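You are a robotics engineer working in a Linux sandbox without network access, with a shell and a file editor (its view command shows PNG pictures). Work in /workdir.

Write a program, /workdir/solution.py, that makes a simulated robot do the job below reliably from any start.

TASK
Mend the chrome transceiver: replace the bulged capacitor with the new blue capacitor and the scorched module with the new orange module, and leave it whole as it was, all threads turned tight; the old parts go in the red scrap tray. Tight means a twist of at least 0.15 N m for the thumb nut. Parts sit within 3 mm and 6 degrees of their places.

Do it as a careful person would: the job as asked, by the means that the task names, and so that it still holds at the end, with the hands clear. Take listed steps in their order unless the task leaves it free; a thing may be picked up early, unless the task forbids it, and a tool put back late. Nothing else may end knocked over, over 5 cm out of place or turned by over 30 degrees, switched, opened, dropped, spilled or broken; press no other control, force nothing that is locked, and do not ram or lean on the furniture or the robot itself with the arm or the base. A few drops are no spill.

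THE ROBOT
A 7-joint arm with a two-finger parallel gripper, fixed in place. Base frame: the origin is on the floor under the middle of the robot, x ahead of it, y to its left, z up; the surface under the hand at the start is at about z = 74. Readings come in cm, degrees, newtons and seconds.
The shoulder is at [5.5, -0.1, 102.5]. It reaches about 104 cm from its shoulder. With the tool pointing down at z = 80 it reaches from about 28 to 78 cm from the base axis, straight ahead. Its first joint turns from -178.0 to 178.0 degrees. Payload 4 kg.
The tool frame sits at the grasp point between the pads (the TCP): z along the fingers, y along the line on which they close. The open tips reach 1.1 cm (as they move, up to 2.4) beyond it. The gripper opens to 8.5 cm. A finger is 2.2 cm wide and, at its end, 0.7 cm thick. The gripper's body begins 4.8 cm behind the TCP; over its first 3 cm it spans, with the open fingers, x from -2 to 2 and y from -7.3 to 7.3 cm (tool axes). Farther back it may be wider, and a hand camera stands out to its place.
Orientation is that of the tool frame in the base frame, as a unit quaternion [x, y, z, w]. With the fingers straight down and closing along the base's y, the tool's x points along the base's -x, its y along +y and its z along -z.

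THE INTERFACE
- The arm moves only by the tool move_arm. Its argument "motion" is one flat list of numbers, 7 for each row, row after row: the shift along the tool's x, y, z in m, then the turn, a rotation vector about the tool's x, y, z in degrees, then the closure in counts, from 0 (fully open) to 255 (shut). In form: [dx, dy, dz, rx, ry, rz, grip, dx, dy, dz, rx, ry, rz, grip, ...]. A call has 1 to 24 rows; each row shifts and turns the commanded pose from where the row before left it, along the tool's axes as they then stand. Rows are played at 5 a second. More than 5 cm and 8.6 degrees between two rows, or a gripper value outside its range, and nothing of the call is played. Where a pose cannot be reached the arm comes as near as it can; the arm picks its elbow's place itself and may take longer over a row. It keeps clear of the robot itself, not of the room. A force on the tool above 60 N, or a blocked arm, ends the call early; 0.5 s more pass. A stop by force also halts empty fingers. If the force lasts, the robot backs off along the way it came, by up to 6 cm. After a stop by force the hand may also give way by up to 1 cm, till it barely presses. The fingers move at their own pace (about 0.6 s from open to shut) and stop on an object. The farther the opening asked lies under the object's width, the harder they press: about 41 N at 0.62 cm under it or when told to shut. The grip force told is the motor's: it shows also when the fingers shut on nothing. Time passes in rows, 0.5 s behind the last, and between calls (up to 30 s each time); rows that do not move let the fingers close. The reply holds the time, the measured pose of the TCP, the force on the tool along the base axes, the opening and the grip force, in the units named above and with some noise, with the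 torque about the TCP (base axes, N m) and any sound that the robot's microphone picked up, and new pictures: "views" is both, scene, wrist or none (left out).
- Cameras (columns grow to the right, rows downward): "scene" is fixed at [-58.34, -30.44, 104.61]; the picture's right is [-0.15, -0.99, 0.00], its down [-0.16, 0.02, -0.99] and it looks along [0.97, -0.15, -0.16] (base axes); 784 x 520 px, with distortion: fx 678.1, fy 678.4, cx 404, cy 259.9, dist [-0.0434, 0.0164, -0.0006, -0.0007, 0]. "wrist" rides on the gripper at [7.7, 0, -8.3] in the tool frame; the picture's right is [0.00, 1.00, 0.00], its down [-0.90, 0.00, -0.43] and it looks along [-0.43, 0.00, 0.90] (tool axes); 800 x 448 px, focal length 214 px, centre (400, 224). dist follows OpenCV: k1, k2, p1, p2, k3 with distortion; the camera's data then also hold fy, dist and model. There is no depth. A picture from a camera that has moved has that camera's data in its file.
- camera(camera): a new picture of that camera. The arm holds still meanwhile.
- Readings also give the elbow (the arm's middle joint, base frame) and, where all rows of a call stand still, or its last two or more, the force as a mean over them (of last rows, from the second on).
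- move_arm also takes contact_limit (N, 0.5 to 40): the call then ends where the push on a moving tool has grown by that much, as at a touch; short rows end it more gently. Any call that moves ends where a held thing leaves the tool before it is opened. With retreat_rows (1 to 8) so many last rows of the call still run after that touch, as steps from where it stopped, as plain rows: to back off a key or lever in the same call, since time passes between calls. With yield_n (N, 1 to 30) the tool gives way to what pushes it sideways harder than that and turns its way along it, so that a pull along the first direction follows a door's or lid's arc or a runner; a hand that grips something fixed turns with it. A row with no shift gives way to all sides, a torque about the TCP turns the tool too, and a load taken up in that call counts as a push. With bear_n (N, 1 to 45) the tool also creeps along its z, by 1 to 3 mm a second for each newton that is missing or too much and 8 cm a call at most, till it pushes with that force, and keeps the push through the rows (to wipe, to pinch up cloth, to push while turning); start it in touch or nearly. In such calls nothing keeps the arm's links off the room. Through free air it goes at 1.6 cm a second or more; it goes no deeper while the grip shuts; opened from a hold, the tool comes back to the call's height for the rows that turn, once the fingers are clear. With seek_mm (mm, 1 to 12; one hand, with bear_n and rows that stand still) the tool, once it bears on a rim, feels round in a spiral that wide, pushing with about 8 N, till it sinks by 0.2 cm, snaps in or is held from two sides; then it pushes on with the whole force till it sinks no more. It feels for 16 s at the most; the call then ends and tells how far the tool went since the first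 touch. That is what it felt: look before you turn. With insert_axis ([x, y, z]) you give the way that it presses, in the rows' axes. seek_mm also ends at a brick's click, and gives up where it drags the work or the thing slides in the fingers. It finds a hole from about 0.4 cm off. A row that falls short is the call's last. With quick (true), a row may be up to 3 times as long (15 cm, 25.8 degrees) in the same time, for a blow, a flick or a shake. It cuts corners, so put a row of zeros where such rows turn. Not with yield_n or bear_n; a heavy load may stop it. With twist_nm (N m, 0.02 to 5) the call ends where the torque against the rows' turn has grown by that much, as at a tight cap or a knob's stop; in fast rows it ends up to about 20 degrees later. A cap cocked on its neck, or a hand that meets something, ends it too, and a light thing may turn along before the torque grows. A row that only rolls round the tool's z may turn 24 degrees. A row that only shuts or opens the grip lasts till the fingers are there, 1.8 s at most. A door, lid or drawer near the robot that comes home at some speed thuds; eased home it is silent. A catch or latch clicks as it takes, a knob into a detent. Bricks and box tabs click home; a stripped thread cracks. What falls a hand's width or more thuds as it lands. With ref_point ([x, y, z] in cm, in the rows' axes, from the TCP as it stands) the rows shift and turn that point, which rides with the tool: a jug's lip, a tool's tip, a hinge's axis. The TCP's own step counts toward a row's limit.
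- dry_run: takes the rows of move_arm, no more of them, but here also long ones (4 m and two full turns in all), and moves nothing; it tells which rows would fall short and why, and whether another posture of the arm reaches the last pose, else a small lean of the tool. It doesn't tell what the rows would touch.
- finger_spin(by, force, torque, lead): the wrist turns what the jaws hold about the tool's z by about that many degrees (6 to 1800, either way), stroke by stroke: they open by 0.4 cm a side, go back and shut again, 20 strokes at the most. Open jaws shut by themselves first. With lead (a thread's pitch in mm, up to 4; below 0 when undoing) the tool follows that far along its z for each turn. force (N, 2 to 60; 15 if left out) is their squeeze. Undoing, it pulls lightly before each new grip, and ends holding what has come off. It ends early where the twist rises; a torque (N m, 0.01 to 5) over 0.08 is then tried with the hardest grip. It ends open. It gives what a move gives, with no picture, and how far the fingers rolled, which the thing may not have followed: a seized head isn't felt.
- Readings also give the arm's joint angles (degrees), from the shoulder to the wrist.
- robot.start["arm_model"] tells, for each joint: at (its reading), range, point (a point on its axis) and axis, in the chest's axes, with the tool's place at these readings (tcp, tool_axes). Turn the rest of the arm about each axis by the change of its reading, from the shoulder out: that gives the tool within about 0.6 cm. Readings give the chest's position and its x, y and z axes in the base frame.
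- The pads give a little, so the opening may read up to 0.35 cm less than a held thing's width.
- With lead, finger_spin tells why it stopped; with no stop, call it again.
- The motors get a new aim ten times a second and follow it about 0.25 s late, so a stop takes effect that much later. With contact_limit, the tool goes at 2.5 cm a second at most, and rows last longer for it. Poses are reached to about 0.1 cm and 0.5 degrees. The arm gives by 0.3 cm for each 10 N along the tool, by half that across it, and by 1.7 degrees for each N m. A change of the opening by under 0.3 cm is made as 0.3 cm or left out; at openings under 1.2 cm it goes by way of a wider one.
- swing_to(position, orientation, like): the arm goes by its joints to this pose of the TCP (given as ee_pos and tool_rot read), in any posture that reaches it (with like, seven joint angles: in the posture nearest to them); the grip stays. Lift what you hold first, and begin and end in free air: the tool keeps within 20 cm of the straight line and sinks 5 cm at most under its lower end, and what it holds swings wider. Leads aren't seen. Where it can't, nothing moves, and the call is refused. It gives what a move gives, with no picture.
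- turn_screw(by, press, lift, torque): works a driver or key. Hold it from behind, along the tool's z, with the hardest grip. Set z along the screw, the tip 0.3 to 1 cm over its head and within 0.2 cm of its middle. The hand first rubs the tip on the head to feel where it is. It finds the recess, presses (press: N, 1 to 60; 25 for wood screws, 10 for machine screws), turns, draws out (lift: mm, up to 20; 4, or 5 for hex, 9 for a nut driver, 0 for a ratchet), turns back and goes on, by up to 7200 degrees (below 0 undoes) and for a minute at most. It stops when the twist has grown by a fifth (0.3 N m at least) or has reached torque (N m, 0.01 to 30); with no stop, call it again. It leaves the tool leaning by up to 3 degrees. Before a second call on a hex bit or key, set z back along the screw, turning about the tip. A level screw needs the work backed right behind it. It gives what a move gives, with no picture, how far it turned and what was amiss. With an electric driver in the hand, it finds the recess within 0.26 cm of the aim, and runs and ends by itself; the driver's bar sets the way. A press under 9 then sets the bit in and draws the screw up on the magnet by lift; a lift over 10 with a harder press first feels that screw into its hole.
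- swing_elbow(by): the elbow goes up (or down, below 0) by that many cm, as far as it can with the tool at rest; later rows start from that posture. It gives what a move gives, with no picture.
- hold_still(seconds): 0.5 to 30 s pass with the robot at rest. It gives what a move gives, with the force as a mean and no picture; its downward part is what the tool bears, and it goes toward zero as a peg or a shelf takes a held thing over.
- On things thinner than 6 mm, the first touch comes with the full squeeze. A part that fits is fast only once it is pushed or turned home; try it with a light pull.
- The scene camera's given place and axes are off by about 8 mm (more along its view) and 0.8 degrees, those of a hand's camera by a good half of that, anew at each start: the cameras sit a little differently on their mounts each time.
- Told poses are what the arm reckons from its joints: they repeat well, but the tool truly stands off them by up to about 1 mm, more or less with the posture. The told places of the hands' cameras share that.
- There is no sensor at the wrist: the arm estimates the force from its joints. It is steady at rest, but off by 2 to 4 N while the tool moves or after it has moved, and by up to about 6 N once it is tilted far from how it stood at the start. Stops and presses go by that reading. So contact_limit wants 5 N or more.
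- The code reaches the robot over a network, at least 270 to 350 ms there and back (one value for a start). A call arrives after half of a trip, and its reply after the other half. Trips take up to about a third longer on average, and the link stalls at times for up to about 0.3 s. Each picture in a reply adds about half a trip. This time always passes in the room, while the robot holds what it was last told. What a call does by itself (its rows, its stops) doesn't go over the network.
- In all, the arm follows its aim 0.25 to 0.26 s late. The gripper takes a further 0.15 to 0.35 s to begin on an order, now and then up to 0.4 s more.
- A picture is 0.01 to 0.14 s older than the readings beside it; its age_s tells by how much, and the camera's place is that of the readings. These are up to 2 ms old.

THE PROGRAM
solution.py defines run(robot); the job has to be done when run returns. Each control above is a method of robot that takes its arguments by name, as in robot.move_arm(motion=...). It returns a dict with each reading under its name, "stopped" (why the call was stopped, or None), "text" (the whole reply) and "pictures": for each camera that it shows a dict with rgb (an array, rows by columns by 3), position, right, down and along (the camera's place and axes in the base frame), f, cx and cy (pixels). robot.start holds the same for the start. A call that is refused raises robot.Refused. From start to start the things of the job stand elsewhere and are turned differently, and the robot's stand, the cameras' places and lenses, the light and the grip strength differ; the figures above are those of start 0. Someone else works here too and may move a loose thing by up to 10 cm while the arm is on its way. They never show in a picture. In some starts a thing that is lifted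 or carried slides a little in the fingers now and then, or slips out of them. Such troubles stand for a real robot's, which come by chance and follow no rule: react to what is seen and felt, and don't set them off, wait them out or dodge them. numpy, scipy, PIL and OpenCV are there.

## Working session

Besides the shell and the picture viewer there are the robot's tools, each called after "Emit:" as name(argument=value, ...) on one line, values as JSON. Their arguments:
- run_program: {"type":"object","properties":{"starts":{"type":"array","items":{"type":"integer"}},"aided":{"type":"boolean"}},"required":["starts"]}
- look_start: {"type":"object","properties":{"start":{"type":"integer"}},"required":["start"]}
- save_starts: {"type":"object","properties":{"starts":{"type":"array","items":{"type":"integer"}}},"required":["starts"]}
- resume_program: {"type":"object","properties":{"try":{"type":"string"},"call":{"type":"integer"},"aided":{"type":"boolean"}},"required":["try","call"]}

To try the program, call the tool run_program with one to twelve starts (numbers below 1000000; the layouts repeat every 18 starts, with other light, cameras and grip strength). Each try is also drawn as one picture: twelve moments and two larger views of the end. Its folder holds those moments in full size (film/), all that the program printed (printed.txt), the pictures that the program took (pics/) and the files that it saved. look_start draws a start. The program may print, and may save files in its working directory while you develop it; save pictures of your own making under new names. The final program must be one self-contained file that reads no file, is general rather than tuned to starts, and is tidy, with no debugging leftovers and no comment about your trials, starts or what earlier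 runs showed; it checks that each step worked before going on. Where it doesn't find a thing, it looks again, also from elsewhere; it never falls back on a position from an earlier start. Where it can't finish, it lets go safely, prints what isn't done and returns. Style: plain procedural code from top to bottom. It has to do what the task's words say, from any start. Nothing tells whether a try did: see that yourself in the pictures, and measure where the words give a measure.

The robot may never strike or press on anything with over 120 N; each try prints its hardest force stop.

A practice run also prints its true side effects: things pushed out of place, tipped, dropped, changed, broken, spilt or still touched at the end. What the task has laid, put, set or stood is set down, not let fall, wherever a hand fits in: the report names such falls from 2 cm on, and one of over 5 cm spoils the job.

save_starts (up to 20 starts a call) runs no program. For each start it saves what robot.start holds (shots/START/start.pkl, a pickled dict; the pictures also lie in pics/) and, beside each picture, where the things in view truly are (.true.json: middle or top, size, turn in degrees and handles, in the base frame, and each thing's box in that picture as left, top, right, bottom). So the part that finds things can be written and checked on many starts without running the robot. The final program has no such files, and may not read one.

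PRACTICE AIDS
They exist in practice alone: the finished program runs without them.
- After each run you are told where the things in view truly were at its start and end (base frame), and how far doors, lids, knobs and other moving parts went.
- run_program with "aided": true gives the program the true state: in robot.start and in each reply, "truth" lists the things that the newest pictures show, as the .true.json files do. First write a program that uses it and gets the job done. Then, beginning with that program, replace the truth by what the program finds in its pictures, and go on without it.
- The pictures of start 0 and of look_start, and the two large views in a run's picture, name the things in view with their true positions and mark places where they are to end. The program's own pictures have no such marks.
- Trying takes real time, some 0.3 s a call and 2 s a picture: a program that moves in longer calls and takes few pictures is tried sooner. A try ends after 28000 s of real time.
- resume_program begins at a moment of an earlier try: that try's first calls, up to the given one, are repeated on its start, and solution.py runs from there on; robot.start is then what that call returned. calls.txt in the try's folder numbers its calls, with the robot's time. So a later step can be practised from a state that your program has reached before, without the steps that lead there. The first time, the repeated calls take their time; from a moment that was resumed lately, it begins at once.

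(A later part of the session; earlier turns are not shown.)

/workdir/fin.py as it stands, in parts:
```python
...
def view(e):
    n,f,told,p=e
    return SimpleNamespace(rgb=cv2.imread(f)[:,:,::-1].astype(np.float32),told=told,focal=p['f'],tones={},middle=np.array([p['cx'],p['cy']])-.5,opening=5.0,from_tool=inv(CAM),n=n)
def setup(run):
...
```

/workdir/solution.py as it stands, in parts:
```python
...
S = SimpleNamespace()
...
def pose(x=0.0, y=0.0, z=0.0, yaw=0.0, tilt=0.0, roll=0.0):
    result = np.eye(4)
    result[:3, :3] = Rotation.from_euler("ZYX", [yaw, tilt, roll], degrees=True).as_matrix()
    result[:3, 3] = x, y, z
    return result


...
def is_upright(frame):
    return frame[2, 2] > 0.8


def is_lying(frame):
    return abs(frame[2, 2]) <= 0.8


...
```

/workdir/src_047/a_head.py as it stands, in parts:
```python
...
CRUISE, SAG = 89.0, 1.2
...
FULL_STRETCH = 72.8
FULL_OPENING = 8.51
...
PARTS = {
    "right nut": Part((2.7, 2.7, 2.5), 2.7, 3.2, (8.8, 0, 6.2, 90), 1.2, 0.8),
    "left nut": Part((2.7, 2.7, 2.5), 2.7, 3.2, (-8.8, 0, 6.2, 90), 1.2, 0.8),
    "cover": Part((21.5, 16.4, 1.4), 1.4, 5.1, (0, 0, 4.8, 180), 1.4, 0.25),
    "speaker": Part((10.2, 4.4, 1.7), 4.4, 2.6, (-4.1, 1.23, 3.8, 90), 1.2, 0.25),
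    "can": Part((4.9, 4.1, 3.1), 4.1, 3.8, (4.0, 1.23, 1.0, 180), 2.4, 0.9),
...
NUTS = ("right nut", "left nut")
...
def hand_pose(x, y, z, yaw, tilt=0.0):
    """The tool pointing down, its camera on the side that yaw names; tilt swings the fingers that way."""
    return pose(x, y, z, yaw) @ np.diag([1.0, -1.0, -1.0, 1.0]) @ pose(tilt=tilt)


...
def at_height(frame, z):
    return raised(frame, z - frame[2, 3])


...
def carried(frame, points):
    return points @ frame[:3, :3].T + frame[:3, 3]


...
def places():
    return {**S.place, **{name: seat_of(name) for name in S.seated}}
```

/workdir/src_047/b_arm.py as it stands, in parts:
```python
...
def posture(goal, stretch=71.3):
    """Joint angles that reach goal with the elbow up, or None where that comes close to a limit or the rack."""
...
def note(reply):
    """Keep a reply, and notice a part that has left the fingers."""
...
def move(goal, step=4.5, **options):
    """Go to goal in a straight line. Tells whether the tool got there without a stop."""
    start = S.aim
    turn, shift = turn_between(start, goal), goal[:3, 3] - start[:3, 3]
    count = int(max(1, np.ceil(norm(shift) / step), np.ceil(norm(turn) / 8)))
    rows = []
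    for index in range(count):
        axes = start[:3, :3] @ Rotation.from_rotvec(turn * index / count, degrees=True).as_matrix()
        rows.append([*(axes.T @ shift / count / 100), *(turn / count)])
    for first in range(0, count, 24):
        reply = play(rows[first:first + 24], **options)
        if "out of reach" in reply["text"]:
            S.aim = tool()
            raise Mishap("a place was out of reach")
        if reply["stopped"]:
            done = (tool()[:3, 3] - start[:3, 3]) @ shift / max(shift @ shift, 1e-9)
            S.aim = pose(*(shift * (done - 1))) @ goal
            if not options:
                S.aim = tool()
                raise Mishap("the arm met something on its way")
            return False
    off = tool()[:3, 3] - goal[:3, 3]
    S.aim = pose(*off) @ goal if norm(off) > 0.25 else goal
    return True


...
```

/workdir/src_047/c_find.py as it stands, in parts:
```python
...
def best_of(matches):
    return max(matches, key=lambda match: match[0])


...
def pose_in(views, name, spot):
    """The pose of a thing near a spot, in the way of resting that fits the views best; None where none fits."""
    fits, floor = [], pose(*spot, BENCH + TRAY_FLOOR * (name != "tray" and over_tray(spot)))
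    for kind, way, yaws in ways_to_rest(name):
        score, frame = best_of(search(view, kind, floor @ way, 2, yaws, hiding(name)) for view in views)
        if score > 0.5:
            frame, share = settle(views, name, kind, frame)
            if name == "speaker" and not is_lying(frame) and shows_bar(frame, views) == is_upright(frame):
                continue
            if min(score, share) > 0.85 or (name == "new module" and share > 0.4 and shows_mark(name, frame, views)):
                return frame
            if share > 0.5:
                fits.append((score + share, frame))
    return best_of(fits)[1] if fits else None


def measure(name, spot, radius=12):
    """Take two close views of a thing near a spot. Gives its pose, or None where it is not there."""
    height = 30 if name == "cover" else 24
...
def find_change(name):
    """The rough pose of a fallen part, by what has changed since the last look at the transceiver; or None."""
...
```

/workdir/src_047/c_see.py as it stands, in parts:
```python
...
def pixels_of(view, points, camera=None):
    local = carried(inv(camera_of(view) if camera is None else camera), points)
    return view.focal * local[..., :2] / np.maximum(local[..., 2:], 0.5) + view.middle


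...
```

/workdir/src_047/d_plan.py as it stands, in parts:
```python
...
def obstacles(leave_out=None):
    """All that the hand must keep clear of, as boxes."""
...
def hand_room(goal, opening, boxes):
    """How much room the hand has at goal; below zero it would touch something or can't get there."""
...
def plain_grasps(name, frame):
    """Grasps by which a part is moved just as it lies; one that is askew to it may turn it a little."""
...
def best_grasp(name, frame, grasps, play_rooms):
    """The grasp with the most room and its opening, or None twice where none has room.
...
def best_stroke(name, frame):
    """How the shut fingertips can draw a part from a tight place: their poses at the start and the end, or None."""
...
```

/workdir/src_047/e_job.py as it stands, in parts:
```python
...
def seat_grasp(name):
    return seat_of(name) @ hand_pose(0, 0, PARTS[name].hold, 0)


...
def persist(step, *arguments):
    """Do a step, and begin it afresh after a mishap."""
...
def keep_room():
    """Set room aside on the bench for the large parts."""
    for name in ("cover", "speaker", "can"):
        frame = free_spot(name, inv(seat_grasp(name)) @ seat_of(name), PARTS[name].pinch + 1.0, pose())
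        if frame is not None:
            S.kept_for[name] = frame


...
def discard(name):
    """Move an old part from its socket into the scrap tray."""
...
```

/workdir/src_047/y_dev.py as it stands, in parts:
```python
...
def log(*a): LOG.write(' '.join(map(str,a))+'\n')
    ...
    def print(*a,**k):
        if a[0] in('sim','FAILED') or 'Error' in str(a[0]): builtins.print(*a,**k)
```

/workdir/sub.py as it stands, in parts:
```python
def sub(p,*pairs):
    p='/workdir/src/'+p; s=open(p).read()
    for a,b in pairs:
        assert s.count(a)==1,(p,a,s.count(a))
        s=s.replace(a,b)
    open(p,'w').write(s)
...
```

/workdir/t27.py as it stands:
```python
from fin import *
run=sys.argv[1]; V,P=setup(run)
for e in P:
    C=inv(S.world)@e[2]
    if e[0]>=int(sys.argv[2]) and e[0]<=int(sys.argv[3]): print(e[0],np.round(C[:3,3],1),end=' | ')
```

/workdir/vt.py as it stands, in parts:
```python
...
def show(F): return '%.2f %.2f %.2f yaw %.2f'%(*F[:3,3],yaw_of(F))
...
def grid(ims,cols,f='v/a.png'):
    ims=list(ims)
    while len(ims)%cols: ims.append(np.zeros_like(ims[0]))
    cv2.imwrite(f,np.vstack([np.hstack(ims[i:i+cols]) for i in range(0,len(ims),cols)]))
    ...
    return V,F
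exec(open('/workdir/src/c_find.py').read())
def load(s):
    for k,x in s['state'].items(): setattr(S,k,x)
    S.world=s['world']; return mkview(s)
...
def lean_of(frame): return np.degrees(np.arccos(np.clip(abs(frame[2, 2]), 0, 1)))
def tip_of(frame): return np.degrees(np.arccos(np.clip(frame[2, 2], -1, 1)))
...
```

```bash
cd /workdir && python - <<'E'
from sub import sub
sub('c_find.py',('''            if share > 0.5:
                fits.append((score + share, frame))
    return best_of(fits)[1] if fits else None


def measure''','''            if share > 0.5:
                unlikely = name.endswith("capacitor") and not (is_upright(frame) or is_lying(frame))
                fits.append((score + share - 0.25 * unlikely, frame))
    return best_of(fits)[1] if fits else None


def measure'''))
p='/workdir/src/b_arm.py'; s=open(p).read(); assert s.count("the arm met something on its way")==2
open(p,'w').write(s.replace("the arm met something on its way","the arm was stopped on its way"))
E
cat > t30.py <<'E'
from fin import *
import vt
S.place={}; S.fixtures=[]; S.seated={'cover'}; S.chassis=pose(z=74)
for run,pairs,spot in (('047_start166',((80,78),(90,92),(117,120)),(21,-14.6)),('047_start164',((43,45),(56,58),(78,80)),(20.3,-5.1))):
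    V,P=setup(run)
    for ns in pairs:
        vs=[view([e for e in P if e[0]==n][0]) for n in ns]
        F=pose_in(vs,'new capacitor',np.array(spot)); print(run,ns,show(F),'tip %.0f'%tip_of(F))
E
python t30.py; python - <<'E'
import pickle,numpy as np,collections
O=pickle.load(open('/workdir/v/caps.pkl','rb')); C=collections.Counter()
for r,n,t,c,res in O:
    for pen in (0,0.25):
        k=next((i for i,x in enumerate(res) if min(x[:2])>.85),None)
        if k is None:
            f=[(x[0]+x[1]-pen*(i==2),i) for i,x in enumerate(res) if min(x[:2])>.5]; k=max(f)[1] if f else None
        C[pen,round(t/90)*90,k]+=1
for k in sorted(C,key=str): print(k,C[k])
E
./build.sh final; cp solution.py final_050.py; cp -r src src_050; diff final_047.py solution.py
```

```text
047_start166 (80, 78) 22.18 -15.08 74.90 yaw 156.40 tip 90
047_start166 (90, 92) 19.76 -14.02 74.90 yaw -23.40 tip 90
047_start166 (117, 120) 22.12 -15.20 74.90 yaw 155.36 tip 90
047_start164 (43, 45) 18.90 -5.06 74.90 yaw 1.87 tip 90
047_start164 (56, 58) 18.87 -5.05 74.90 yaw 1.08 tip 90
047_start164 (78, 80) 18.88 -5.05 74.90 yaw 1.42 tip 90
(0, 0, 0) 185
(0, 90, 1) 255
(0, 90, 2) 7
(0, 90, None) 2
(0.25, 0, 0) 185
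(0.25, 90, 1) 262
(0.25, 90, None) 2
244c244
<                 raise Mishap("the arm met something on its way")
---
>                 raise Mishap("the arm was stopped on its way")
273c273
<         raise Mishap("the arm met something on its way")
---
>         raise Mishap("the arm was stopped on its way")
790c790,791
<                 fits.append((score + share, frame))
---
>                 unlikely = name.endswith("capacitor") and not (is_upright(frame) or is_lying(frame))
>                 fits.append((score + share - 0.25 * unlikely, frame))
```

Emit:
run_program(starts=[174,175,176,177,178,179,180,181,182,183,184,185])

```text
start 174: the program ran to its end; ended at 1801 s after 448 calls; force stops 0; side effects: none; picture: runs/050_start174/film.png
truly, at the start (base frame, cm): chrome cover middle [43.0, -50.1, 81.0], turned -135.0 degrees; blue capacitor middle [55.8, -39.5, 74.9], turned -115.0 degrees; orange module middle [21.4, -50.4, 75.2], turned 123.0 degrees; thumb nut middle [49.2, -43.9, 81.4], turned -135.0 degrees; thumb nut middle [36.8, -56.3, 81.4], turned -135.0 degrees; red scrap tray top [31.0, -65.1, 74.4], turned 26.0 degrees
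truly, at the end (base frame, cm): chrome cover middle [42.9, -49.9, 81.0], turned -135.0 degrees; thumb nut middle [49.2, -43.8, 81.4], turned -104.0 degrees; thumb nut middle [36.7, -56.3, 81.4], turned -172.0 degrees; bulged capacitor middle [32.6, -64.6, 75.7], turned -34.0 degrees; scorched module middle [28.7, -66.2, 75.6], turned -154.0 degrees; red scrap tray top [31.0, -65.1, 74.4], turned 26.0 degrees; transceiver chassis middle [42.5, -49.6, 77.7], turned -135.0 degrees; red scrap tray middle [31.0, -65.1, 75.1], turned 26.0 degrees; transceiver leaflet middle [54.8, -76.1, 87.3], turned -133.0 degrees
the fingers did not get the new module: trying again

start 175: the program ran to its end; ended at 1713 s after 405 calls; force stops 0; side effects: none; picture: runs/050_start175/film.png
truly, at the start (base frame, cm): chrome cover middle [35.9, -43.0, 81.0], turned -135.0 degrees; blue capacitor middle [10.0, -57.6, 74.9], turned 8.0 degrees; orange module middle [6.8, -50.4, 75.2], turned -122.0 degrees; thumb nut middle [42.1, -36.8, 81.4], turned -135.0 degrees; thumb nut middle [29.7, -49.2, 81.4], turned -135.0 degrees; red scrap tray top [23.9, -61.4, 74.4], turned -135.0 degrees; short bubble sheet middle [6.9, -68.4, 74.2], its own corners [[3.4, -55.0, 74.2], [-6.5, -64.9, 74.2], [10.4, -81.9, 74.2], [20.3, -72.0, 74.2]], 100% lying open
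truly, at the end (base frame, cm): chrome cover middle [35.9, -43.0, 81.0], turned -135.0 degrees; thumb nut middle [42.1, -36.8, 81.4], turned -78.0 degrees; thumb nut middle [29.7, -49.2, 81.4], turned 28.0 degrees; bulged capacitor middle [24.1, -61.0, 75.7], turned 165.0 degrees; scorched module middle [21.4, -63.8, 75.6], turned -135.0 degrees; red scrap tray top [23.9, -61.4, 74.4], turned -135.0 degrees; transceiver chassis middle [35.4, -42.5, 77.7], turned -135.0 degrees; transceiver leaflet middle [47.1, -68.6, 87.3], turned -126.0 degrees; red scrap tray middle [23.9, -61.4, 75.1], turned -135.0 degrees

start 176: the program ran to its end; ended at 1732 s after 405 calls; force stops 0; side effects: none; picture: runs/050_start176/film.png
truly, at the start (base frame, cm): chrome cover middle [43.0, 50.1, 81.0], turned -45.0 degrees; blue capacitor middle [50.7, 19.5, 74.9], turned 76.0 degrees; orange module middle [46.9, 24.7, 75.2], turned -142.0 degrees; thumb nut middle [36.8, 56.3, 81.4], turned -45.0 degrees; thumb nut middle [49.2, 43.8, 81.4], turned -45.0 degrees; red scrap tray top [58.1, 36.1, 74.4], turned -64.0 degrees; transceiver chassis middle [42.5, 49.6, 77.7], turned -45.0 degrees; red scrap tray middle [58.1, 36.1, 75.1], turned -64.0 degrees
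truly, at the end (base frame, cm): chrome cover middle [43.1, 50.1, 81.0], turned -45.0 degrees; thumb nut middle [36.8, 56.3, 81.4], turned 21.0 degrees; thumb nut middle [49.2, 43.8, 81.4], turned -110.0 degrees; bulged capacitor middle [58.4, 35.7, 75.7], turned -4.0 degrees; scorched module middle [56.5, 39.1, 75.6], turned -64.0 degrees; red scrap tray top [58.1, 36.1, 74.4], turned -64.0 degrees; transceiver chassis middle [42.5, 49.6, 77.7], turned -45.0 degrees; transceiver leaflet middle [68.0, 64.6, 87.3], turned -47.0 degrees; red scrap tray middle [58.1, 36.1, 75.1], turned -64.0 degrees

start 177: the program ran to its end; ended at 1847 s after 449 calls; force stops 0; side effects: none; picture: runs/050_start177/film.png
truly, at the start (base frame, cm): chrome cover middle [50.1, -50.1, 81.0], turned -135.0 degrees; blue capacitor middle [18.7, -59.2, 74.9], turned -77.0 degrees; orange module middle [40.0, -40.6, 75.2], turned 61.0 degrees; thumb nut middle [56.3, -43.9, 81.4], turned -135.0 degrees; thumb nut middle [43.8, -56.3, 81.4], turned -135.0 degrees; red scrap tray top [40.5, -66.8, 74.4], turned 123.0 degrees; transceiver chassis middle [49.6, -49.6, 77.7], turned -135.0 degrees
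truly, at the end (base frame, cm): chrome cover middle [50.0, -50.1, 81.0], turned -135.0 degrees; thumb nut middle [56.2, -43.9, 81.4], turned -68.0 degrees; thumb nut middle [43.8, -56.3, 81.4], turned 64.0 degrees; bulged capacitor middle [39.2, -64.7, 75.7], turned 124.0 degrees; scorched module middle [42.1, -69.1, 75.6], turned 123.0 degrees; red scrap tray top [40.5, -66.8, 74.4], turned 123.0 degrees; transceiver chassis middle [49.6, -49.6, 77.7], turned -135.0 degrees; transceiver leaflet middle [75.5, -58.5, 87.3], turned -145.0 degrees; red scrap tray middle [40.5, -66.8, 75.1], turned 123.0 degrees

start 178: the program ran to its end; ended at 1794 s after 425 calls; force stops 0; side effects: none; picture: runs/050_start178/film.png
truly, at the start (base frame, cm): chrome cover middle [43.0, -43.0, 81.0], turned -135.0 degrees; blue capacitor middle [20.7, -61.0, 74.9], turned -44.0 degrees; orange module middle [27.9, -38.8, 75.2], turned 22.0 degrees; thumb nut middle [49.2, -36.8, 81.4], turned -135.0 degrees; thumb nut middle [36.8, -49.2, 81.4], turned -135.0 degrees; red scrap tray top [29.2, -58.1, 74.4], turned 132.0 degrees; transceiver chassis middle [42.5, -42.5, 77.7], turned -135.0 degrees; red scrap tray middle [29.2, -58.1, 75.1], turned 132.0 degrees; transceiver leaflet middle [57.0, -68.2, 87.3], turned -136.0 degrees
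truly, at the end (base frame, cm): chrome cover middle [43.0, -43.0, 81.0], turned -135.0 degrees; thumb nut middle [49.1, -36.7, 81.4], turned -74.0 degrees; thumb nut middle [36.7, -49.3, 81.4], turned -26.0 degrees; bulged capacitor middle [28.1, -57.0, 75.7], turned -139.0 degrees; scorched module middle [30.6, -59.9, 75.6], turned 131.0 degrees; red scrap tray top [29.2, -58.1, 74.4], turned 132.0 degrees; transceiver chassis middle [42.4, -42.5, 77.7], turned -135.0 degrees; transceiver leaflet middle [57.0, -68.2, 87.3], turned -136.0 degrees; red scrap tray middle [29.2, -58.1, 75.1], turned 132.0 degrees

start 179: the program ran to its end; ended at 1795 s after 445 calls; force stops 0; side effects: none; picture: runs/050_start179/film.png
truly, at the start (base frame, cm): chrome cover middle [35.9, -43.0, 81.0], turned -135.0 degrees; blue capacitor middle [8.8, -48.4, 74.9], turned -106.0 degrees; orange module middle [14.7, -39.4, 75.2], turned -67.0 degrees; thumb nut middle [42.1, -36.8, 81.4], turned -135.0 degrees; thumb nut middle [29.7, -49.2, 81.4], turned -135.0 degrees; red scrap tray top [21.6, -57.9, 74.4], turned -115.0 degrees; transceiver leaflet middle [61.9, -49.2, 87.3], turned -127.0 degrees; transceiver chassis middle [35.5, -42.5, 77.7], turned -135.0 degrees
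truly, at the end (base frame, cm): chrome cover middle [36.0, -43.1, 81.0], turned -135.0 degrees; thumb nut middle [42.2, -36.8, 81.4], turned -38.0 degrees; thumb nut middle [29.7, -49.2, 81.4], turned -157.0 degrees; bulged capacitor middle [20.9, -59.2, 75.7], turned 155.0 degrees; scorched module middle [22.5, -55.7, 75.6], turned -115.0 degrees; red scrap tray top [21.6, -57.9, 74.4], turned -115.0 degrees; transceiver chassis middle [35.5, -42.5, 77.7], turned -135.0 degrees; transceiver leaflet middle [61.9, -49.2, 87.3], turned -127.0 degrees; red scrap tray middle [21.6, -57.9, 75.1], turned -115.0 degrees

start 180: the program ran to its end; ended at 1752 s after 421 calls; force stops 0; side effects: none; picture: runs/050_start180/film.png
truly, at the start (base frame, cm): chrome cover middle [35.9, -43.0, 81.0], turned -135.0 degrees; blue capacitor middle [13.0, -44.6, 74.9], turned 133.0 degrees; orange module middle [26.3, -52.7, 75.2], turned 77.0 degrees; thumb nut middle [42.1, -36.8, 81.4], turned -135.0 degrees; thumb nut middle [29.7, -49.2, 81.4], turned -135.0 degrees; red scrap tray top [18.7, -59.4, 74.4], turned 58.0 degrees; transceiver chassis middle [35.5, -42.5, 77.7], turned -135.0 degrees; red scrap tray middle [18.7, -59.4, 75.1], turned 58.0 degrees; short bubble sheet middle [6.9, -68.4, 74.2], its own corners [[3.4, -55.0, 74.2], [-6.5, -64.9, 74.2], [10.4, -81.9, 74.2], [20.3, -72.0, 74.2]], 100% lying open; transceiver leaflet middle [56.5, -59.1, 87.3], turned -152.0 degrees
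truly, at the end (base frame, cm): chrome cover middle [35.9, -43.0, 81.0], turned -135.0 degrees; thumb nut middle [42.1, -36.7, 81.4], turned -73.0 degrees; thumb nut middle [29.7, -49.2, 81.4], turned 110.0 degrees; bulged capacitor middle [19.3, -58.0, 75.7], turned 148.0 degrees; scorched module middle [17.3, -61.4, 75.6], turned -122.0 degrees; red scrap tray top [18.7, -59.4, 74.4], turned 58.0 degrees; transceiver chassis middle [35.5, -42.5, 77.7], turned -135.0 degrees; transceiver leaflet middle [56.5, -59.1, 87.3], turned -152.0 degrees; red scrap tray middle [18.7, -59.4, 75.1], turned 58.0 degrees

start 181: the program ran to its end; ended at 926 s after 202 calls; force stops 0; side effects: none; picture: runs/050_start181/film.png
truly, at the start (base frame, cm): chrome cover middle [43.0, -35.9, 81.0], turned -135.0 degrees; blue capacitor middle [31.4, -25.6, 74.9], turned -136.0 degrees; orange module middle [13.5, -47.5, 75.2], turned 123.0 degrees; thumb nut middle [49.2, -29.7, 81.4], turned -135.0 degrees; thumb nut middle [36.8, -42.2, 81.4], turned -135.0 degrees; red scrap tray top [30.6, -49.9, 74.4], turned -148.0 degrees; transceiver chassis middle [42.5, -35.5, 77.7], turned -135.0 degrees
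truly, at the end (base frame, cm): loudspeaker middle [45.3, -36.9, 76.1], turned -124.0 degrees; chrome cover middle [61.6, -17.7, 76.2], turned -135.0 degrees; blue capacitor middle [29.4, -60.8, 75.2], turned -172.0 degrees; orange module middle [13.5, -47.5, 75.2], turned 123.0 degrees; screening can middle [40.5, -40.2, 76.8], turned -136.0 degrees; thumb nut middle [32.3, -25.4, 75.2], turned -33.0 degrees; thumb nut middle [21.0, -53.6, 75.2], turned -76.0 degrees; bulged capacitor middle [46.7, -34.0, 76.5], turned -149.0 degrees; red scrap tray top [30.6, -49.9, 74.4], turned -148.0 degrees; transceiver chassis middle [42.6, -35.6, 77.7], turned -135.0 degrees; red scrap tray middle [30.6, -49.9, 75.1], turned -148.0 degrees; transceiver leaflet middle [63.0, -49.5, 87.3], turned -139.0 degrees; short bubble sheet middle [14.0, -61.4, 74.2], its own corners [[10.5, -47.9, 74.2], [0.6, -57.8, 74.2], [17.5, -74.8, 74.2], [27.4, -64.9, 74.2]], 100% lying open
the speaker slipped out of the fingers: trying again
the speaker slipped out of the fingers: trying again
the fingers did not get the speaker: trying again
the hand has no room to take the speaker: trying again
the hand has no room to take the speaker: trying again
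the hand has no room to take the speaker: trying again
the hand has no room to take the speaker: trying again
the hand has no room to take the speaker: trying again
the hand has no room to take the speaker: trying again
the hand has no room to take the speaker: trying again
Giving up: a step failed again and again
Not done: the right nut is not fitted and checked
Not done: the left nut is not fitted and checked
Not done: the cover is not fitted and checked
Not done: the speaker is not fitted and checked
Not done: the can is not fitted and checked
Not done: the old capacitor is not in the scrap tray
Not done: the new capacitor is not fitted and checked
Not done: the old module is not in the scrap tray
Not done: the new module is not fitted and checked

start 182: the program ran to its end; ended at 1770 s after 435 calls; force stops 0; side effects: none; picture: runs/050_start182/film.png
truly, at the start (base frame, cm): chrome cover middle [43.0, -50.1, 81.0], turned -135.0 degrees; blue capacitor middle [25.1, -61.0, 74.9], turned -43.0 degrees; orange module middle [27.8, -45.1, 75.2], turned 149.0 degrees; thumb nut middle [49.2, -43.9, 81.4], turned -135.0 degrees; thumb nut middle [36.8, -56.3, 81.4], turned -135.0 degrees; red scrap tray top [31.0, -68.5, 74.4], turned -135.0 degrees; short bubble sheet middle [14.0, -75.5, 74.2], its own corners [[10.5, -62.1, 74.2], [0.6, -72.0, 74.2], [17.5, -89.0, 74.2], [27.4, -79.1, 74.2]], 100% lying open; red scrap tray middle [31.0, -68.5, 75.1], turned -135.0 degrees; transceiver chassis middle [42.5, -49.6, 77.7], turned -135.0 degrees
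truly, at the end (base frame, cm): chrome cover middle [43.0, -50.1, 81.0], turned -135.0 degrees; thumb nut middle [49.2, -43.8, 81.4], turned 98.0 degrees; thumb nut middle [36.8, -56.3, 81.4], turned -177.0 degrees; bulged capacitor middle [29.8, -69.3, 75.7], turned 135.0 degrees; scorched module middle [33.3, -66.0, 75.6], turned -135.0 degrees; red scrap tray top [31.0, -68.5, 74.4], turned -135.0 degrees; transceiver chassis middle [42.5, -49.6, 77.7], turned -135.0 degrees; transceiver leaflet middle [67.9, -65.1, 87.3], turned -138.0 degrees; red scrap tray middle [31.0, -68.5, 75.1], turned -135.0 degrees

start 183: the program ran to its end; ended at 1700 s after 408 calls; force stops 0; side effects: none; picture: runs/050_start183/film.png
truly, at the start (base frame, cm): chrome cover middle [43.0, -50.1, 81.0], turned -135.0 degrees; blue capacitor middle [55.6, -37.7, 74.9], turned -105.0 degrees; orange module middle [18.8, -52.2, 75.2], turned -111.0 degrees; thumb nut middle [49.2, -43.9, 81.4], turned -135.0 degrees; thumb nut middle [36.8, -56.3, 81.4], turned -135.0 degrees; red scrap tray top [31.0, -68.5, 74.4], turned -135.0 degrees
truly, at the end (base frame, cm): chrome cover middle [43.1, -50.1, 81.0], turned -135.0 degrees; thumb nut middle [49.2, -43.9, 81.4], turned 123.0 degrees; thumb nut middle [36.8, -56.3, 81.4], turned -114.0 degrees; bulged capacitor middle [30.0, -69.5, 75.7], turned 135.0 degrees; scorched module middle [32.7, -66.7, 75.6], turned -135.0 degrees; red scrap tray top [31.0, -68.5, 74.4], turned -135.0 degrees; transceiver chassis middle [42.5, -49.6, 77.7], turned -135.0 degrees; transceiver leaflet middle [57.1, -73.0, 87.3], turned -131.0 degrees; red scrap tray middle [31.0, -68.5, 75.1], turned -135.0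 degrees

start 184: the program ran to its end; ended at 1869 s after 478 calls; force stops 0; side effects: none; picture: runs/050_start184/film.png
truly, at the start (base frame, cm): chrome cover middle [43.0, 50.1, 81.0], turned -45.0 degrees; blue capacitor middle [43.6, 28.6, 74.9], turned 81.0 degrees; orange module middle [59.0, 24.6, 75.2], turned 86.0 degrees; thumb nut middle [36.8, 56.3, 81.4], turned -45.0 degrees; thumb nut middle [49.2, 43.8, 81.4], turned -45.0 degrees; red scrap tray top [61.4, 38.0, 74.4], turned -45.0 degrees; transceiver chassis middle [42.5, 49.6, 77.7], turned -45.0 degrees
truly, at the end (base frame, cm): chrome cover middle [43.0, 50.1, 81.0], turned -45.0 degrees; thumb nut middle [36.8, 56.3, 81.4], turned -129.0 degrees; thumb nut middle [49.2, 43.8, 81.4], turned 133.0 degrees; bulged capacitor middle [61.0, 38.2, 75.7], turned -105.0 degrees; scorched module middle [63.8, 35.5, 75.6], turned -45.0 degrees; red scrap tray top [61.4, 38.0, 74.4], turned -45.0 degrees; transceiver chassis middle [42.5, 49.6, 77.7], turned -45.0 degrees; transceiver leaflet middle [54.8, 76.0, 87.3], turned -33.0 degrees; red scrap tray middle [61.4, 38.0, 75.1], turned -45.0 degrees
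the fingers did not get the left nut: trying again

start 185: the program ran to its end; ended at 1735 s after 405 calls; force stops 0; side effects: none; picture: runs/050_start185/film.png
truly, at the start (base frame, cm): chrome cover middle [46.5, -53.6, 81.0], turned -135.0 degrees; blue capacitor middle [19.0, -59.5, 74.9], turned 116.0 degrees; orange module middle [35.5, -43.0, 75.2], turned -126.0 degrees; thumb nut middle [52.7, -47.4, 81.4], turned -135.0 degrees; thumb nut middle [40.3, -59.8, 81.4], turned -135.0 degrees; red scrap tray top [33.4, -67.7, 74.4], turned -170.0 degrees; transceiver chassis middle [46.1, -53.1, 77.7], turned -135.0 degrees; red scrap tray middle [33.4, -67.7, 75.1], turned -170.0 degrees
truly, at the end (base frame, cm): chrome cover middle [46.5, -53.6, 81.0], turned -135.0 degrees; thumb nut middle [52.8, -47.3, 81.4], turned 80.0 degrees; thumb nut middle [40.4, -59.8, 81.4], turned -140.0 degrees; bulged capacitor middle [32.1, -69.4, 75.7], turned 100.0 degrees; scorched module middle [34.8, -67.4, 75.6], turned -111.0 degrees; red scrap tray top [33.4, -67.7, 74.4], turned -170.0 degrees; transceiver chassis middle [46.1, -53.1, 77.7], turned -135.0 degrees; red scrap tray middle [33.4, -67.7, 75.1], turned -170.0 degrees; transceiver leaflet middle [62.7, -80.9, 87.3], turned -140.0 degrees
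```

Emit:
run_program(starts=[186,187,188,189,190,191])

```text
start 186: the program ran to its end; ended at 1843 s after 463 calls; force stops 0; side effects: none; picture: runs/051_start186/film.png
truly, at the start (base frame, cm): chrome cover middle [43.0, -43.0, 81.0], turned -135.0 degrees; blue capacitor middle [21.0, -51.6, 75.4], turned 123.0 degrees; orange module middle [25.1, -44.1, 75.2], turned -66.0 degrees; thumb nut middle [49.2, -36.8, 81.4], turned -135.0 degrees; thumb nut middle [36.8, -49.2, 81.4], turned -135.0 degrees; red scrap tray top [31.2, -59.1, 74.4], turned -136.0 degrees
truly, at the end (base frame, cm): chrome cover middle [42.9, -42.9, 81.0], turned -135.0 degrees; thumb nut middle [49.2, -36.8, 81.4], turned -1.0 degrees; thumb nut middle [36.7, -49.2, 81.4], turned 98.0 degrees; bulged capacitor middle [32.0, -57.8, 75.7], turned 134.0 degrees; scorched module middle [29.4, -60.8, 75.6], turned -135.0 degrees; red scrap tray top [31.2, -59.1, 74.4], turned -136.0 degrees; transceiver chassis middle [42.5, -42.5, 77.7], turned -135.0 degrees; transceiver leaflet middle [67.4, -60.3, 87.3], turned -127.0 degrees; red scrap tray middle [31.2, -59.1, 75.1], turned -136.0 degrees
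the fingers did not get the can: trying again

start 187: the program ran to its end; ended at 1771 s after 440 calls; force stops 0; side effects: none; picture: runs/051_start187/film.png
truly, at the start (base frame, cm): chrome cover middle [39.4, -39.5, 81.0], turned -135.0 degrees; blue capacitor middle [12.2, -53.3, 74.9], turned 113.0 degrees; orange module middle [14.6, -42.1, 75.2], turned 99.0 degrees; thumb nut middle [45.7, -33.2, 81.4], turned -135.0 degrees; thumb nut middle [33.2, -45.7, 81.4], turned -135.0 degrees; red scrap tray top [24.8, -55.4, 74.4], turned 140.0 degrees; short bubble sheet middle [10.5, -64.9, 74.2], its own corners [[6.9, -51.5, 74.2], [-3.0, -61.4, 74.2], [14.0, -78.4, 74.2], [23.9, -68.5, 74.2]], 100% lying open; red scrap tray middle [24.8, -55.4, 75.1], turned 140.0 degrees
truly, at the end (base frame, cm): chrome cover middle [39.5, -39.5, 81.0], turned -135.0 degrees; thumb nut middle [45.7, -33.3, 81.4], turned 23.0 degrees; thumb nut middle [33.2, -45.7, 81.4], turned -176.0 degrees; bulged capacitor middle [23.5, -54.5, 75.7], turned -130.0 degrees; scorched module middle [26.6, -56.9, 75.6], turned 139.0 degrees; red scrap tray top [24.8, -55.4, 74.4], turned 140.0 degrees; transceiver chassis middle [39.0, -39.0, 77.7], turned -135.0 degrees; transceiver leaflet middle [61.7, -49.2, 87.3], turned -144.0 degrees; red scrap tray middle [24.8, -55.4, 75.1], turned 140.0 degrees
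the transceiver is nowhere to be seen: trying again
the speaker slipped out of the fingers: trying again

start 188: the program ran to its end; ended at 1702 s after 406 calls; force stops 0; side effects: none; picture: runs/051_start188/film.png
truly, at the start (base frame, cm): chrome cover middle [50.1, -43.0, 81.0], turned -135.0 degrees; blue capacitor middle [25.3, -57.9, 74.9], turned -90.0 degrees; orange module middle [22.8, -48.2, 75.2], turned -84.0 degrees; thumb nut middle [56.3, -36.8, 81.4], turned -135.0 degrees; thumb nut middle [43.8, -49.2, 81.4], turned -135.0 degrees; red scrap tray top [39.9, -59.8, 74.4], turned 21.0 degrees; transceiver chassis middle [49.6, -42.5, 77.7], turned -135.0 degrees; red scrap tray middle [39.9, -59.8, 75.1], turned 21.0 degrees
truly, at the end (base frame, cm): chrome cover middle [50.1, -43.0, 81.0], turned -135.0 degrees; thumb nut middle [56.3, -36.7, 81.4], turned 42.0 degrees; thumb nut middle [43.9, -49.2, 81.4], turned 88.0 degrees; bulged capacitor middle [39.3, -60.0, 75.7], turned -99.0 degrees; scorched module middle [36.6, -61.0, 75.6], turned -159.0 degrees; red scrap tray top [39.9, -59.8, 74.4], turned 21.0 degrees; transceiver chassis middle [49.6, -42.5, 77.7], turned -135.0 degrees; transceiver leaflet middle [65.3, -66.0, 87.3], turned -129.0 degrees; red scrap tray middle [39.9, -59.8, 75.1], turned 21.0 degrees

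start 189: the program ran to its end; ended at 1748 s after 434 calls; force stops 0; side effects: none; picture: runs/051_start189/film.png
truly, at the start (base frame, cm): chrome cover middle [46.5, -46.5, 81.0], turned -135.0 degrees; blue capacitor middle [26.3, -62.3, 74.9], turned -169.0 degrees; orange module middle [33.8, -37.5, 75.2], turned 141.0 degrees; thumb nut middle [52.7, -40.3, 81.4], turned -135.0 degrees; thumb nut middle [40.3, -52.8, 81.4], turned -135.0 degrees; red scrap tray top [36.8, -63.3, 74.4], turned 55.0 degrees
truly, at the end (base frame, cm): chrome cover middle [46.5, -46.5, 81.0], turned -135.0 degrees; thumb nut middle [52.8, -40.3, 81.4], turned -72.0 degrees; thumb nut middle [40.3, -52.7, 81.4], turned 41.0 degrees; bulged capacitor middle [38.2, -61.3, 75.7], turned -125.0 degrees; scorched module middle [35.4, -65.3, 75.6], turned -125.0 degrees; red scrap tray top [36.8, -63.3, 74.4], turned 55.0 degrees; transceiver chassis middle [46.1, -46.1, 77.7], turned -135.0 degrees; transceiver leaflet middle [72.6, -54.9, 87.3], turned -131.0 degrees; red scrap tray middle [36.8, -63.3, 75.1], turned 55.0 degrees
the fingers did not get the can: trying again

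start 190: the program ran to its end; ended at 1763 s after 431 calls; force stops 0; side effects: none; picture: runs/051_start190/film.png
truly, at the start (base frame, cm): chrome cover middle [46.5, -39.5, 81.0], turned -135.0 degrees; blue capacitor middle [15.5, -47.0, 74.9], turned 148.0 degrees; orange module middle [31.8, -48.4, 75.2], turned 90.0 degrees; thumb nut middle [52.8, -33.2, 81.4], turned -135.0 degrees; thumb nut middle [40.3, -45.7, 81.4], turned -135.0 degrees; red scrap tray top [34.5, -57.8, 74.4], turned -135.0 degrees; short bubble sheet middle [17.5, -64.9, 74.2], its own corners [[14.0, -51.5, 74.2], [4.1, -61.4, 74.2], [21.1, -78.3, 74.2], [31.0, -68.4, 74.2]], 100% lying open
truly, at the end (base frame, cm): chrome cover middle [46.6, -39.5, 81.0], turned -135.0 degrees; thumb nut middle [52.8, -33.2, 81.4], turned -72.0 degrees; thumb nut middle [40.3, -45.7, 81.4], turned 109.0 degrees; bulged capacitor middle [34.8, -57.4, 75.7], turned 165.0 degrees; scorched module middle [32.0, -60.3, 75.6], turned -135.0 degrees; red scrap tray top [34.5, -57.8, 74.4], turned -135.0 degrees; transceiver chassis middle [46.1, -39.0, 77.7], turned -135.0 degrees; transceiver leaflet middle [70.5, -55.1, 87.3], turned -133.0 degrees; red scrap tray middle [34.5, -57.8, 75.1], turned -135.0 degrees
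the fingers did not get the cover: trying again

start 191: the program ran to its end; ended at 1751 s after 412 calls; force stops 0; side effects: none; picture: runs/051_start191/film.png
truly, at the start (base frame, cm): chrome cover middle [43.0, 50.1, 81.0], turned -45.0 degrees; blue capacitor middle [58.4, 25.5, 74.9], turned -75.0 degrees; orange module middle [38.7, 33.2, 75.2], turned 21.0 degrees; thumb nut middle [36.8, 56.3, 81.4], turned -45.0 degrees; thumb nut middle [49.2, 43.8, 81.4], turned -45.0 degrees; red scrap tray top [61.4, 38.0, 74.4], turned -45.0 degrees; transceiver chassis middle [42.5, 49.6, 77.7], turned -45.0 degrees
truly, at the end (base frame, cm): chrome cover middle [43.0, 50.2, 81.0], turned -45.0 degrees; thumb nut middle [36.7, 56.3, 81.4], turned 10.0 degrees; thumb nut middle [49.2, 43.8, 81.4], turned -44.0 degrees; bulged capacitor middle [61.0, 38.3, 75.7], turned -105.0 degrees; scorched module middle [63.8, 35.5, 75.6], turned -45.0 degrees; red scrap tray top [61.4, 38.0, 74.4], turned -45.0 degrees; transceiver chassis middle [42.5, 49.6, 77.7], turned -45.0 degrees; transceiver leaflet middle [57.0, 73.6, 87.3], turned -34.0 degrees; red scrap tray middle [61.4, 38.0, 75.1], turned -45.0 degrees
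```

```bash
cd /workdir && python t27.py 050_start181 140 400; python - <<'E'
L=[l.split() for l in open('/workdir/runs/050_start181/calls.txt')]
t=0;out=[]
for n,s,_,k in L:
    s=float(s); out.append('%s:%s%.1f'%(n,k[0],s-t)); t=s
print(); print(' '.join(out[140:]))
E
cat > t31.py <<'E'
from fin import *
run=sys.argv[1]; V,P=setup(run); ims=[]
for e in P:
    if e[0]>=int(sys.argv[2]) and len(ims)<12:
        v=view(e); u=pixels_of(v,np.array([0,0,76.])).astype(int)
        c=np.pad(v.rgb*S.gains,((300,300),(300,300),(0,0)))[300+u[1]-90:300+u[1]+90,300+u[0]-110:300+u[0]+110]
        c=cv2.resize((255*np.clip(c/255,0,1)**.7).astype(np.uint8)[:,:,::-1],(440,360),interpolation=cv2.INTER_CUBIC); cv2.putText(c,'%d'%e[0],(4,22),0,.7,(0,255,255),2); ims.append(c)
grid(ims,4)
E
python t31.py 050_start181 165
```

```text
146 [  0.    0.1 102.1] | 162 [ -4.9 -14.9  98.1] | 165 [  5.3 -15.   98.1] | 167 [  0.1   0.1 102.1] | 182 [-30.9   0.  104. ] | 184 [-21.   0. 104.] | 186 [  0.1   0.1 102.1] | 196 [  0.    0.1 102.1] | 207 [  0.    0.1 102.1] | 218 [  0.    0.1 102.1] | 221 [  0.    0.1 102.1] | 224 [  0.    0.1 102.1] | 228 [  0.    0.1 102.1] | 231 [  0.    0.1 102.1] | 234 [  0.    0.1 102.1] | 237 [  0.    0.1 102.1] | 
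141:m1.5 142:m2.3 143:m1.0 144:s2.4 145:m1.4 146:m4.9 147:m1.5 148:m1.5 149:s6.0 150:m1.3 151:s2.1 152:m1.2 153:s3.0 154:m1.2 155:m2.1 156:s1.9 157:m1.3 158:m2.6 159:m2.0 160:m2.0 161:m1.5 162:s1.9 163:m1.5 164:m1.2 165:m12.1 166:s2.2 167:m1.1 168:m4.8 169:m2.8 170:m2.1 171:m1.5 172:s2.2 173:m1.5 174:m1.2 175:m11.2 176:s2.3 177:m1.0 178:m4.9 179:m2.4 180:m2.5 181:m1.5 182:s2.3 183:m1.3 184:m1.2 185:s13.4 186:m1.0 187:m1.3 188:s10.1 189:m1.0 190:m1.3 191:s15.5 192:m1.0 193:m1.3 194:s13.0 195:m1.1 196:m1.2 197:s13.5 198:m1.1 199:m1.2 200:s9.9 201:m1.0 202:m1.3
```

View /workdir/v/a.png

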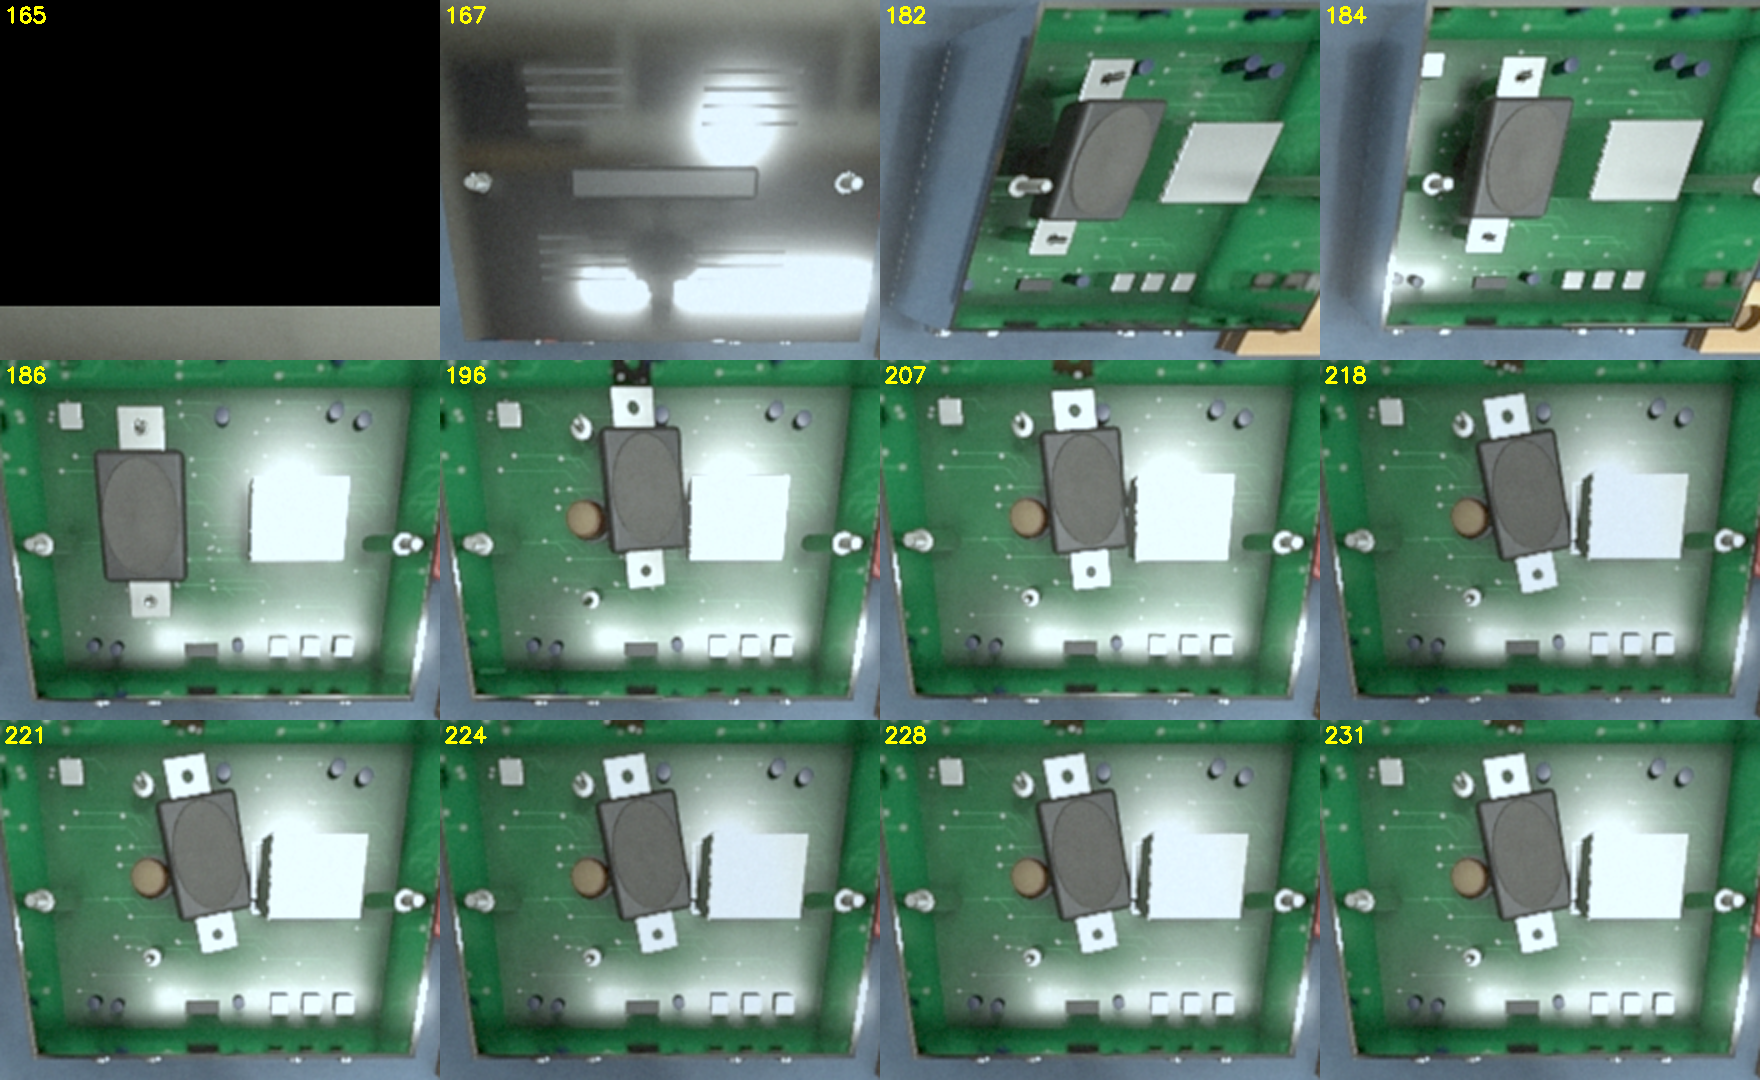

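```bash
cd /workdir && cat > t32.py <<'E'
from fin import *
import vt
exec(open('/workdir/src/e_job.py').read())
run='050_start181'; V,P=setup(run)
def get(n,op=3.7):
    v=view([e for e in P if e[0]==n][0]); v.opening=op; v.aim=hand_pose(0,-6.8,93,90,6); return v
S.shoulder=np.array([5.5,-0.1,102.5]); S.fixtures=[]; S.chassis=pose(z=74); S.pinched_along={}; S.missed=[]; S.kept_for={}
S.seated={'speaker','can','old capacitor','old module'}; S.place={}
S.earlier=get(186,2.4),places(); S.seated.discard('speaker'); S.aim=hand_pose(-4,1,89,90)
vt.travel=lambda g:None; vt.open_to=lambda w:None
for n in (196,207,218):
    vt.snap=lambda:get(n,2.4); S.place['speaker']=pose(-4.1,1.2,74,90)
    F=find_change('speaker'); print(n,show(F),'tip %.0f'%tip_of(F))
    t0=time.process_time()
    g,o=best_grasp('speaker',F,plain_grasps('speaker',F),(3.0,2.0,1.2,.6))
    if g: print('   grasp',show(g.goal),'lean %.0f w %.1f o %.1f cost %.2f room %.2f %.0fs'%(lean_of(g.goal),g.width,o,g.cost,hand_room(g.goal,o,obstacles('speaker')),time.process_time()-t0), 'tips',carried(inv(F)@g.goal,np.array([0,0,2.2]))); S.missed.append(g.goal)
    st=best_stroke('speaker',F); print('   stroke',st and (show(st[0]),show(st[1])))
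E
python t32.py
```

```text
196 -0.98 2.61 75.00 yaw 96.65 tip 0
   grasp -1.72 4.47 78.25 yaw -68.35 lean 0 w 5.6 o 8.5 cost 1.77 room 0.04 3s tips [1.93 0.52 1.05]
   stroke None
207 -0.95 2.47 75.00 yaw 95.42 tip 0
   stroke None
218 -0.98 2.34 75.00 yaw 99.42 tip 0
   stroke None
```

```bash
cd /workdir && grep -h -A12 "DROP speaker" runs/0{3[0-9],4[0-2]}_*/log.txt 2>/dev/null | grep -E "DROP|locate-in" | cut -c1-130 | paste - - | head -60; grep -h "RESULT" runs/0{3[0-9],4[0-2]}_*/log.txt | cut -c1-50 | sort | uniq -c
```

```text
!! DROP speaker test share 0.01 -12.91 -14.91 89.00 yaw -0.0	!! DROP speaker test share 1.00 -4.12 1.16 82.64 yaw -90.0
!! DROP speaker test share 1.00 -4.12 1.22 85.29 yaw -90.0	!! DROP speaker test share 1.00 -4.14 1.31 85.22 yaw -90.0
!! DROP speaker test share 0.48 -8.70 -7.21 89.00 yaw -0.1	!! DROP speaker test share 1.00 -4.09 1.20 85.16 yaw -90.0
      1     persist(discard,'old capacitor'); log('!! RESU
      6 !! RESULT can ok
      9 !! RESULT cover ok
      3 !! RESULT left nut FAILED
      6 !! RESULT left nut ok
      6 !! RESULT new capacitor ok
      6 !! RESULT new module ok
      4 !! RESULT ok
      1 !! RESULT old capacitor FAILED a step failed again
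      5 !! RESULT old capacitor ok
      6 !! RESULT old module ok
      6 !! RESULT speaker ok
```

```bash
cd /workdir && cp src/y_dev.py y_dev_old.py && cat >> src/y_dev.py <<'E'

def tumble(name,g):
    r,a=g.uniform(0,1)**1.5*4.5,g.uniform(0,360); top=CRUISE
    z=g.uniform(seat_grasp(name)[2,3]+PARTS[name].lead_in+2.5,top+2); z=min(z,top)
    if z<top-1: r=min(r,1.0)
    way=pose(yaw=a)[:3,0]
    mid=pose(*(way*r))@at_height(S.aim,z)@pose(yaw=g.uniform(-6,6)*r,tilt=g.uniform(-4,4),roll=g.uniform(-4,4))
    if posture(mid,FULL_STRETCH) is None: mid=at_height(S.aim,z)
    move(mid); step=mid[:3,:3].T@way*g.uniform(0,1.2)*(z>top-1)/100
    log('!! DROP',name,show(mid))
    S.robot.move_arm(motion=[float(x) for _ in range(4) for x in [*step,0,0,0,max(0,int(254*(1-(S.held_width+1.5)/FULL_OPENING)))]])
    S.reply=S.robot.move_arm(motion=[0.,0,0,0,0,0,255.]*5); note(S.reply)
PLAN=['can']*3+['-can']+['speaker']*4
def scenario2():
    persist(find_transceiver); persist(survey); keep_room()
    g=np.random.default_rng(int(S.robot.start['pictures']['wrist']['rgb'].sum()))
    for name in (*NUTS,"cover"): persist(lay_aside,name)
    for name in PLAN:
        if name[0]=='-': persist(lay_aside,name[1:]); continue
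        persist(take_out,name)
        try: tumble(name,g)
        except Mishap: pass
        try:
            persist(lay_aside,name); log('!! RESULT',name,'aside'); persist(install,name); log('!! RESULT',name,'ok'); print('ok',name)
        except Stuck: log('!! RESULT',name,'FAILED'); print('FAILED',name); return
if PLAN:
    mend=scenario2
    import builtins
    def print(*a,**k):
        if a[0] in('sim','FAILED') or 'Error' in str(a[0]): builtins.print(*a,**k)
E
./build.sh
```

```text
(no output)
```

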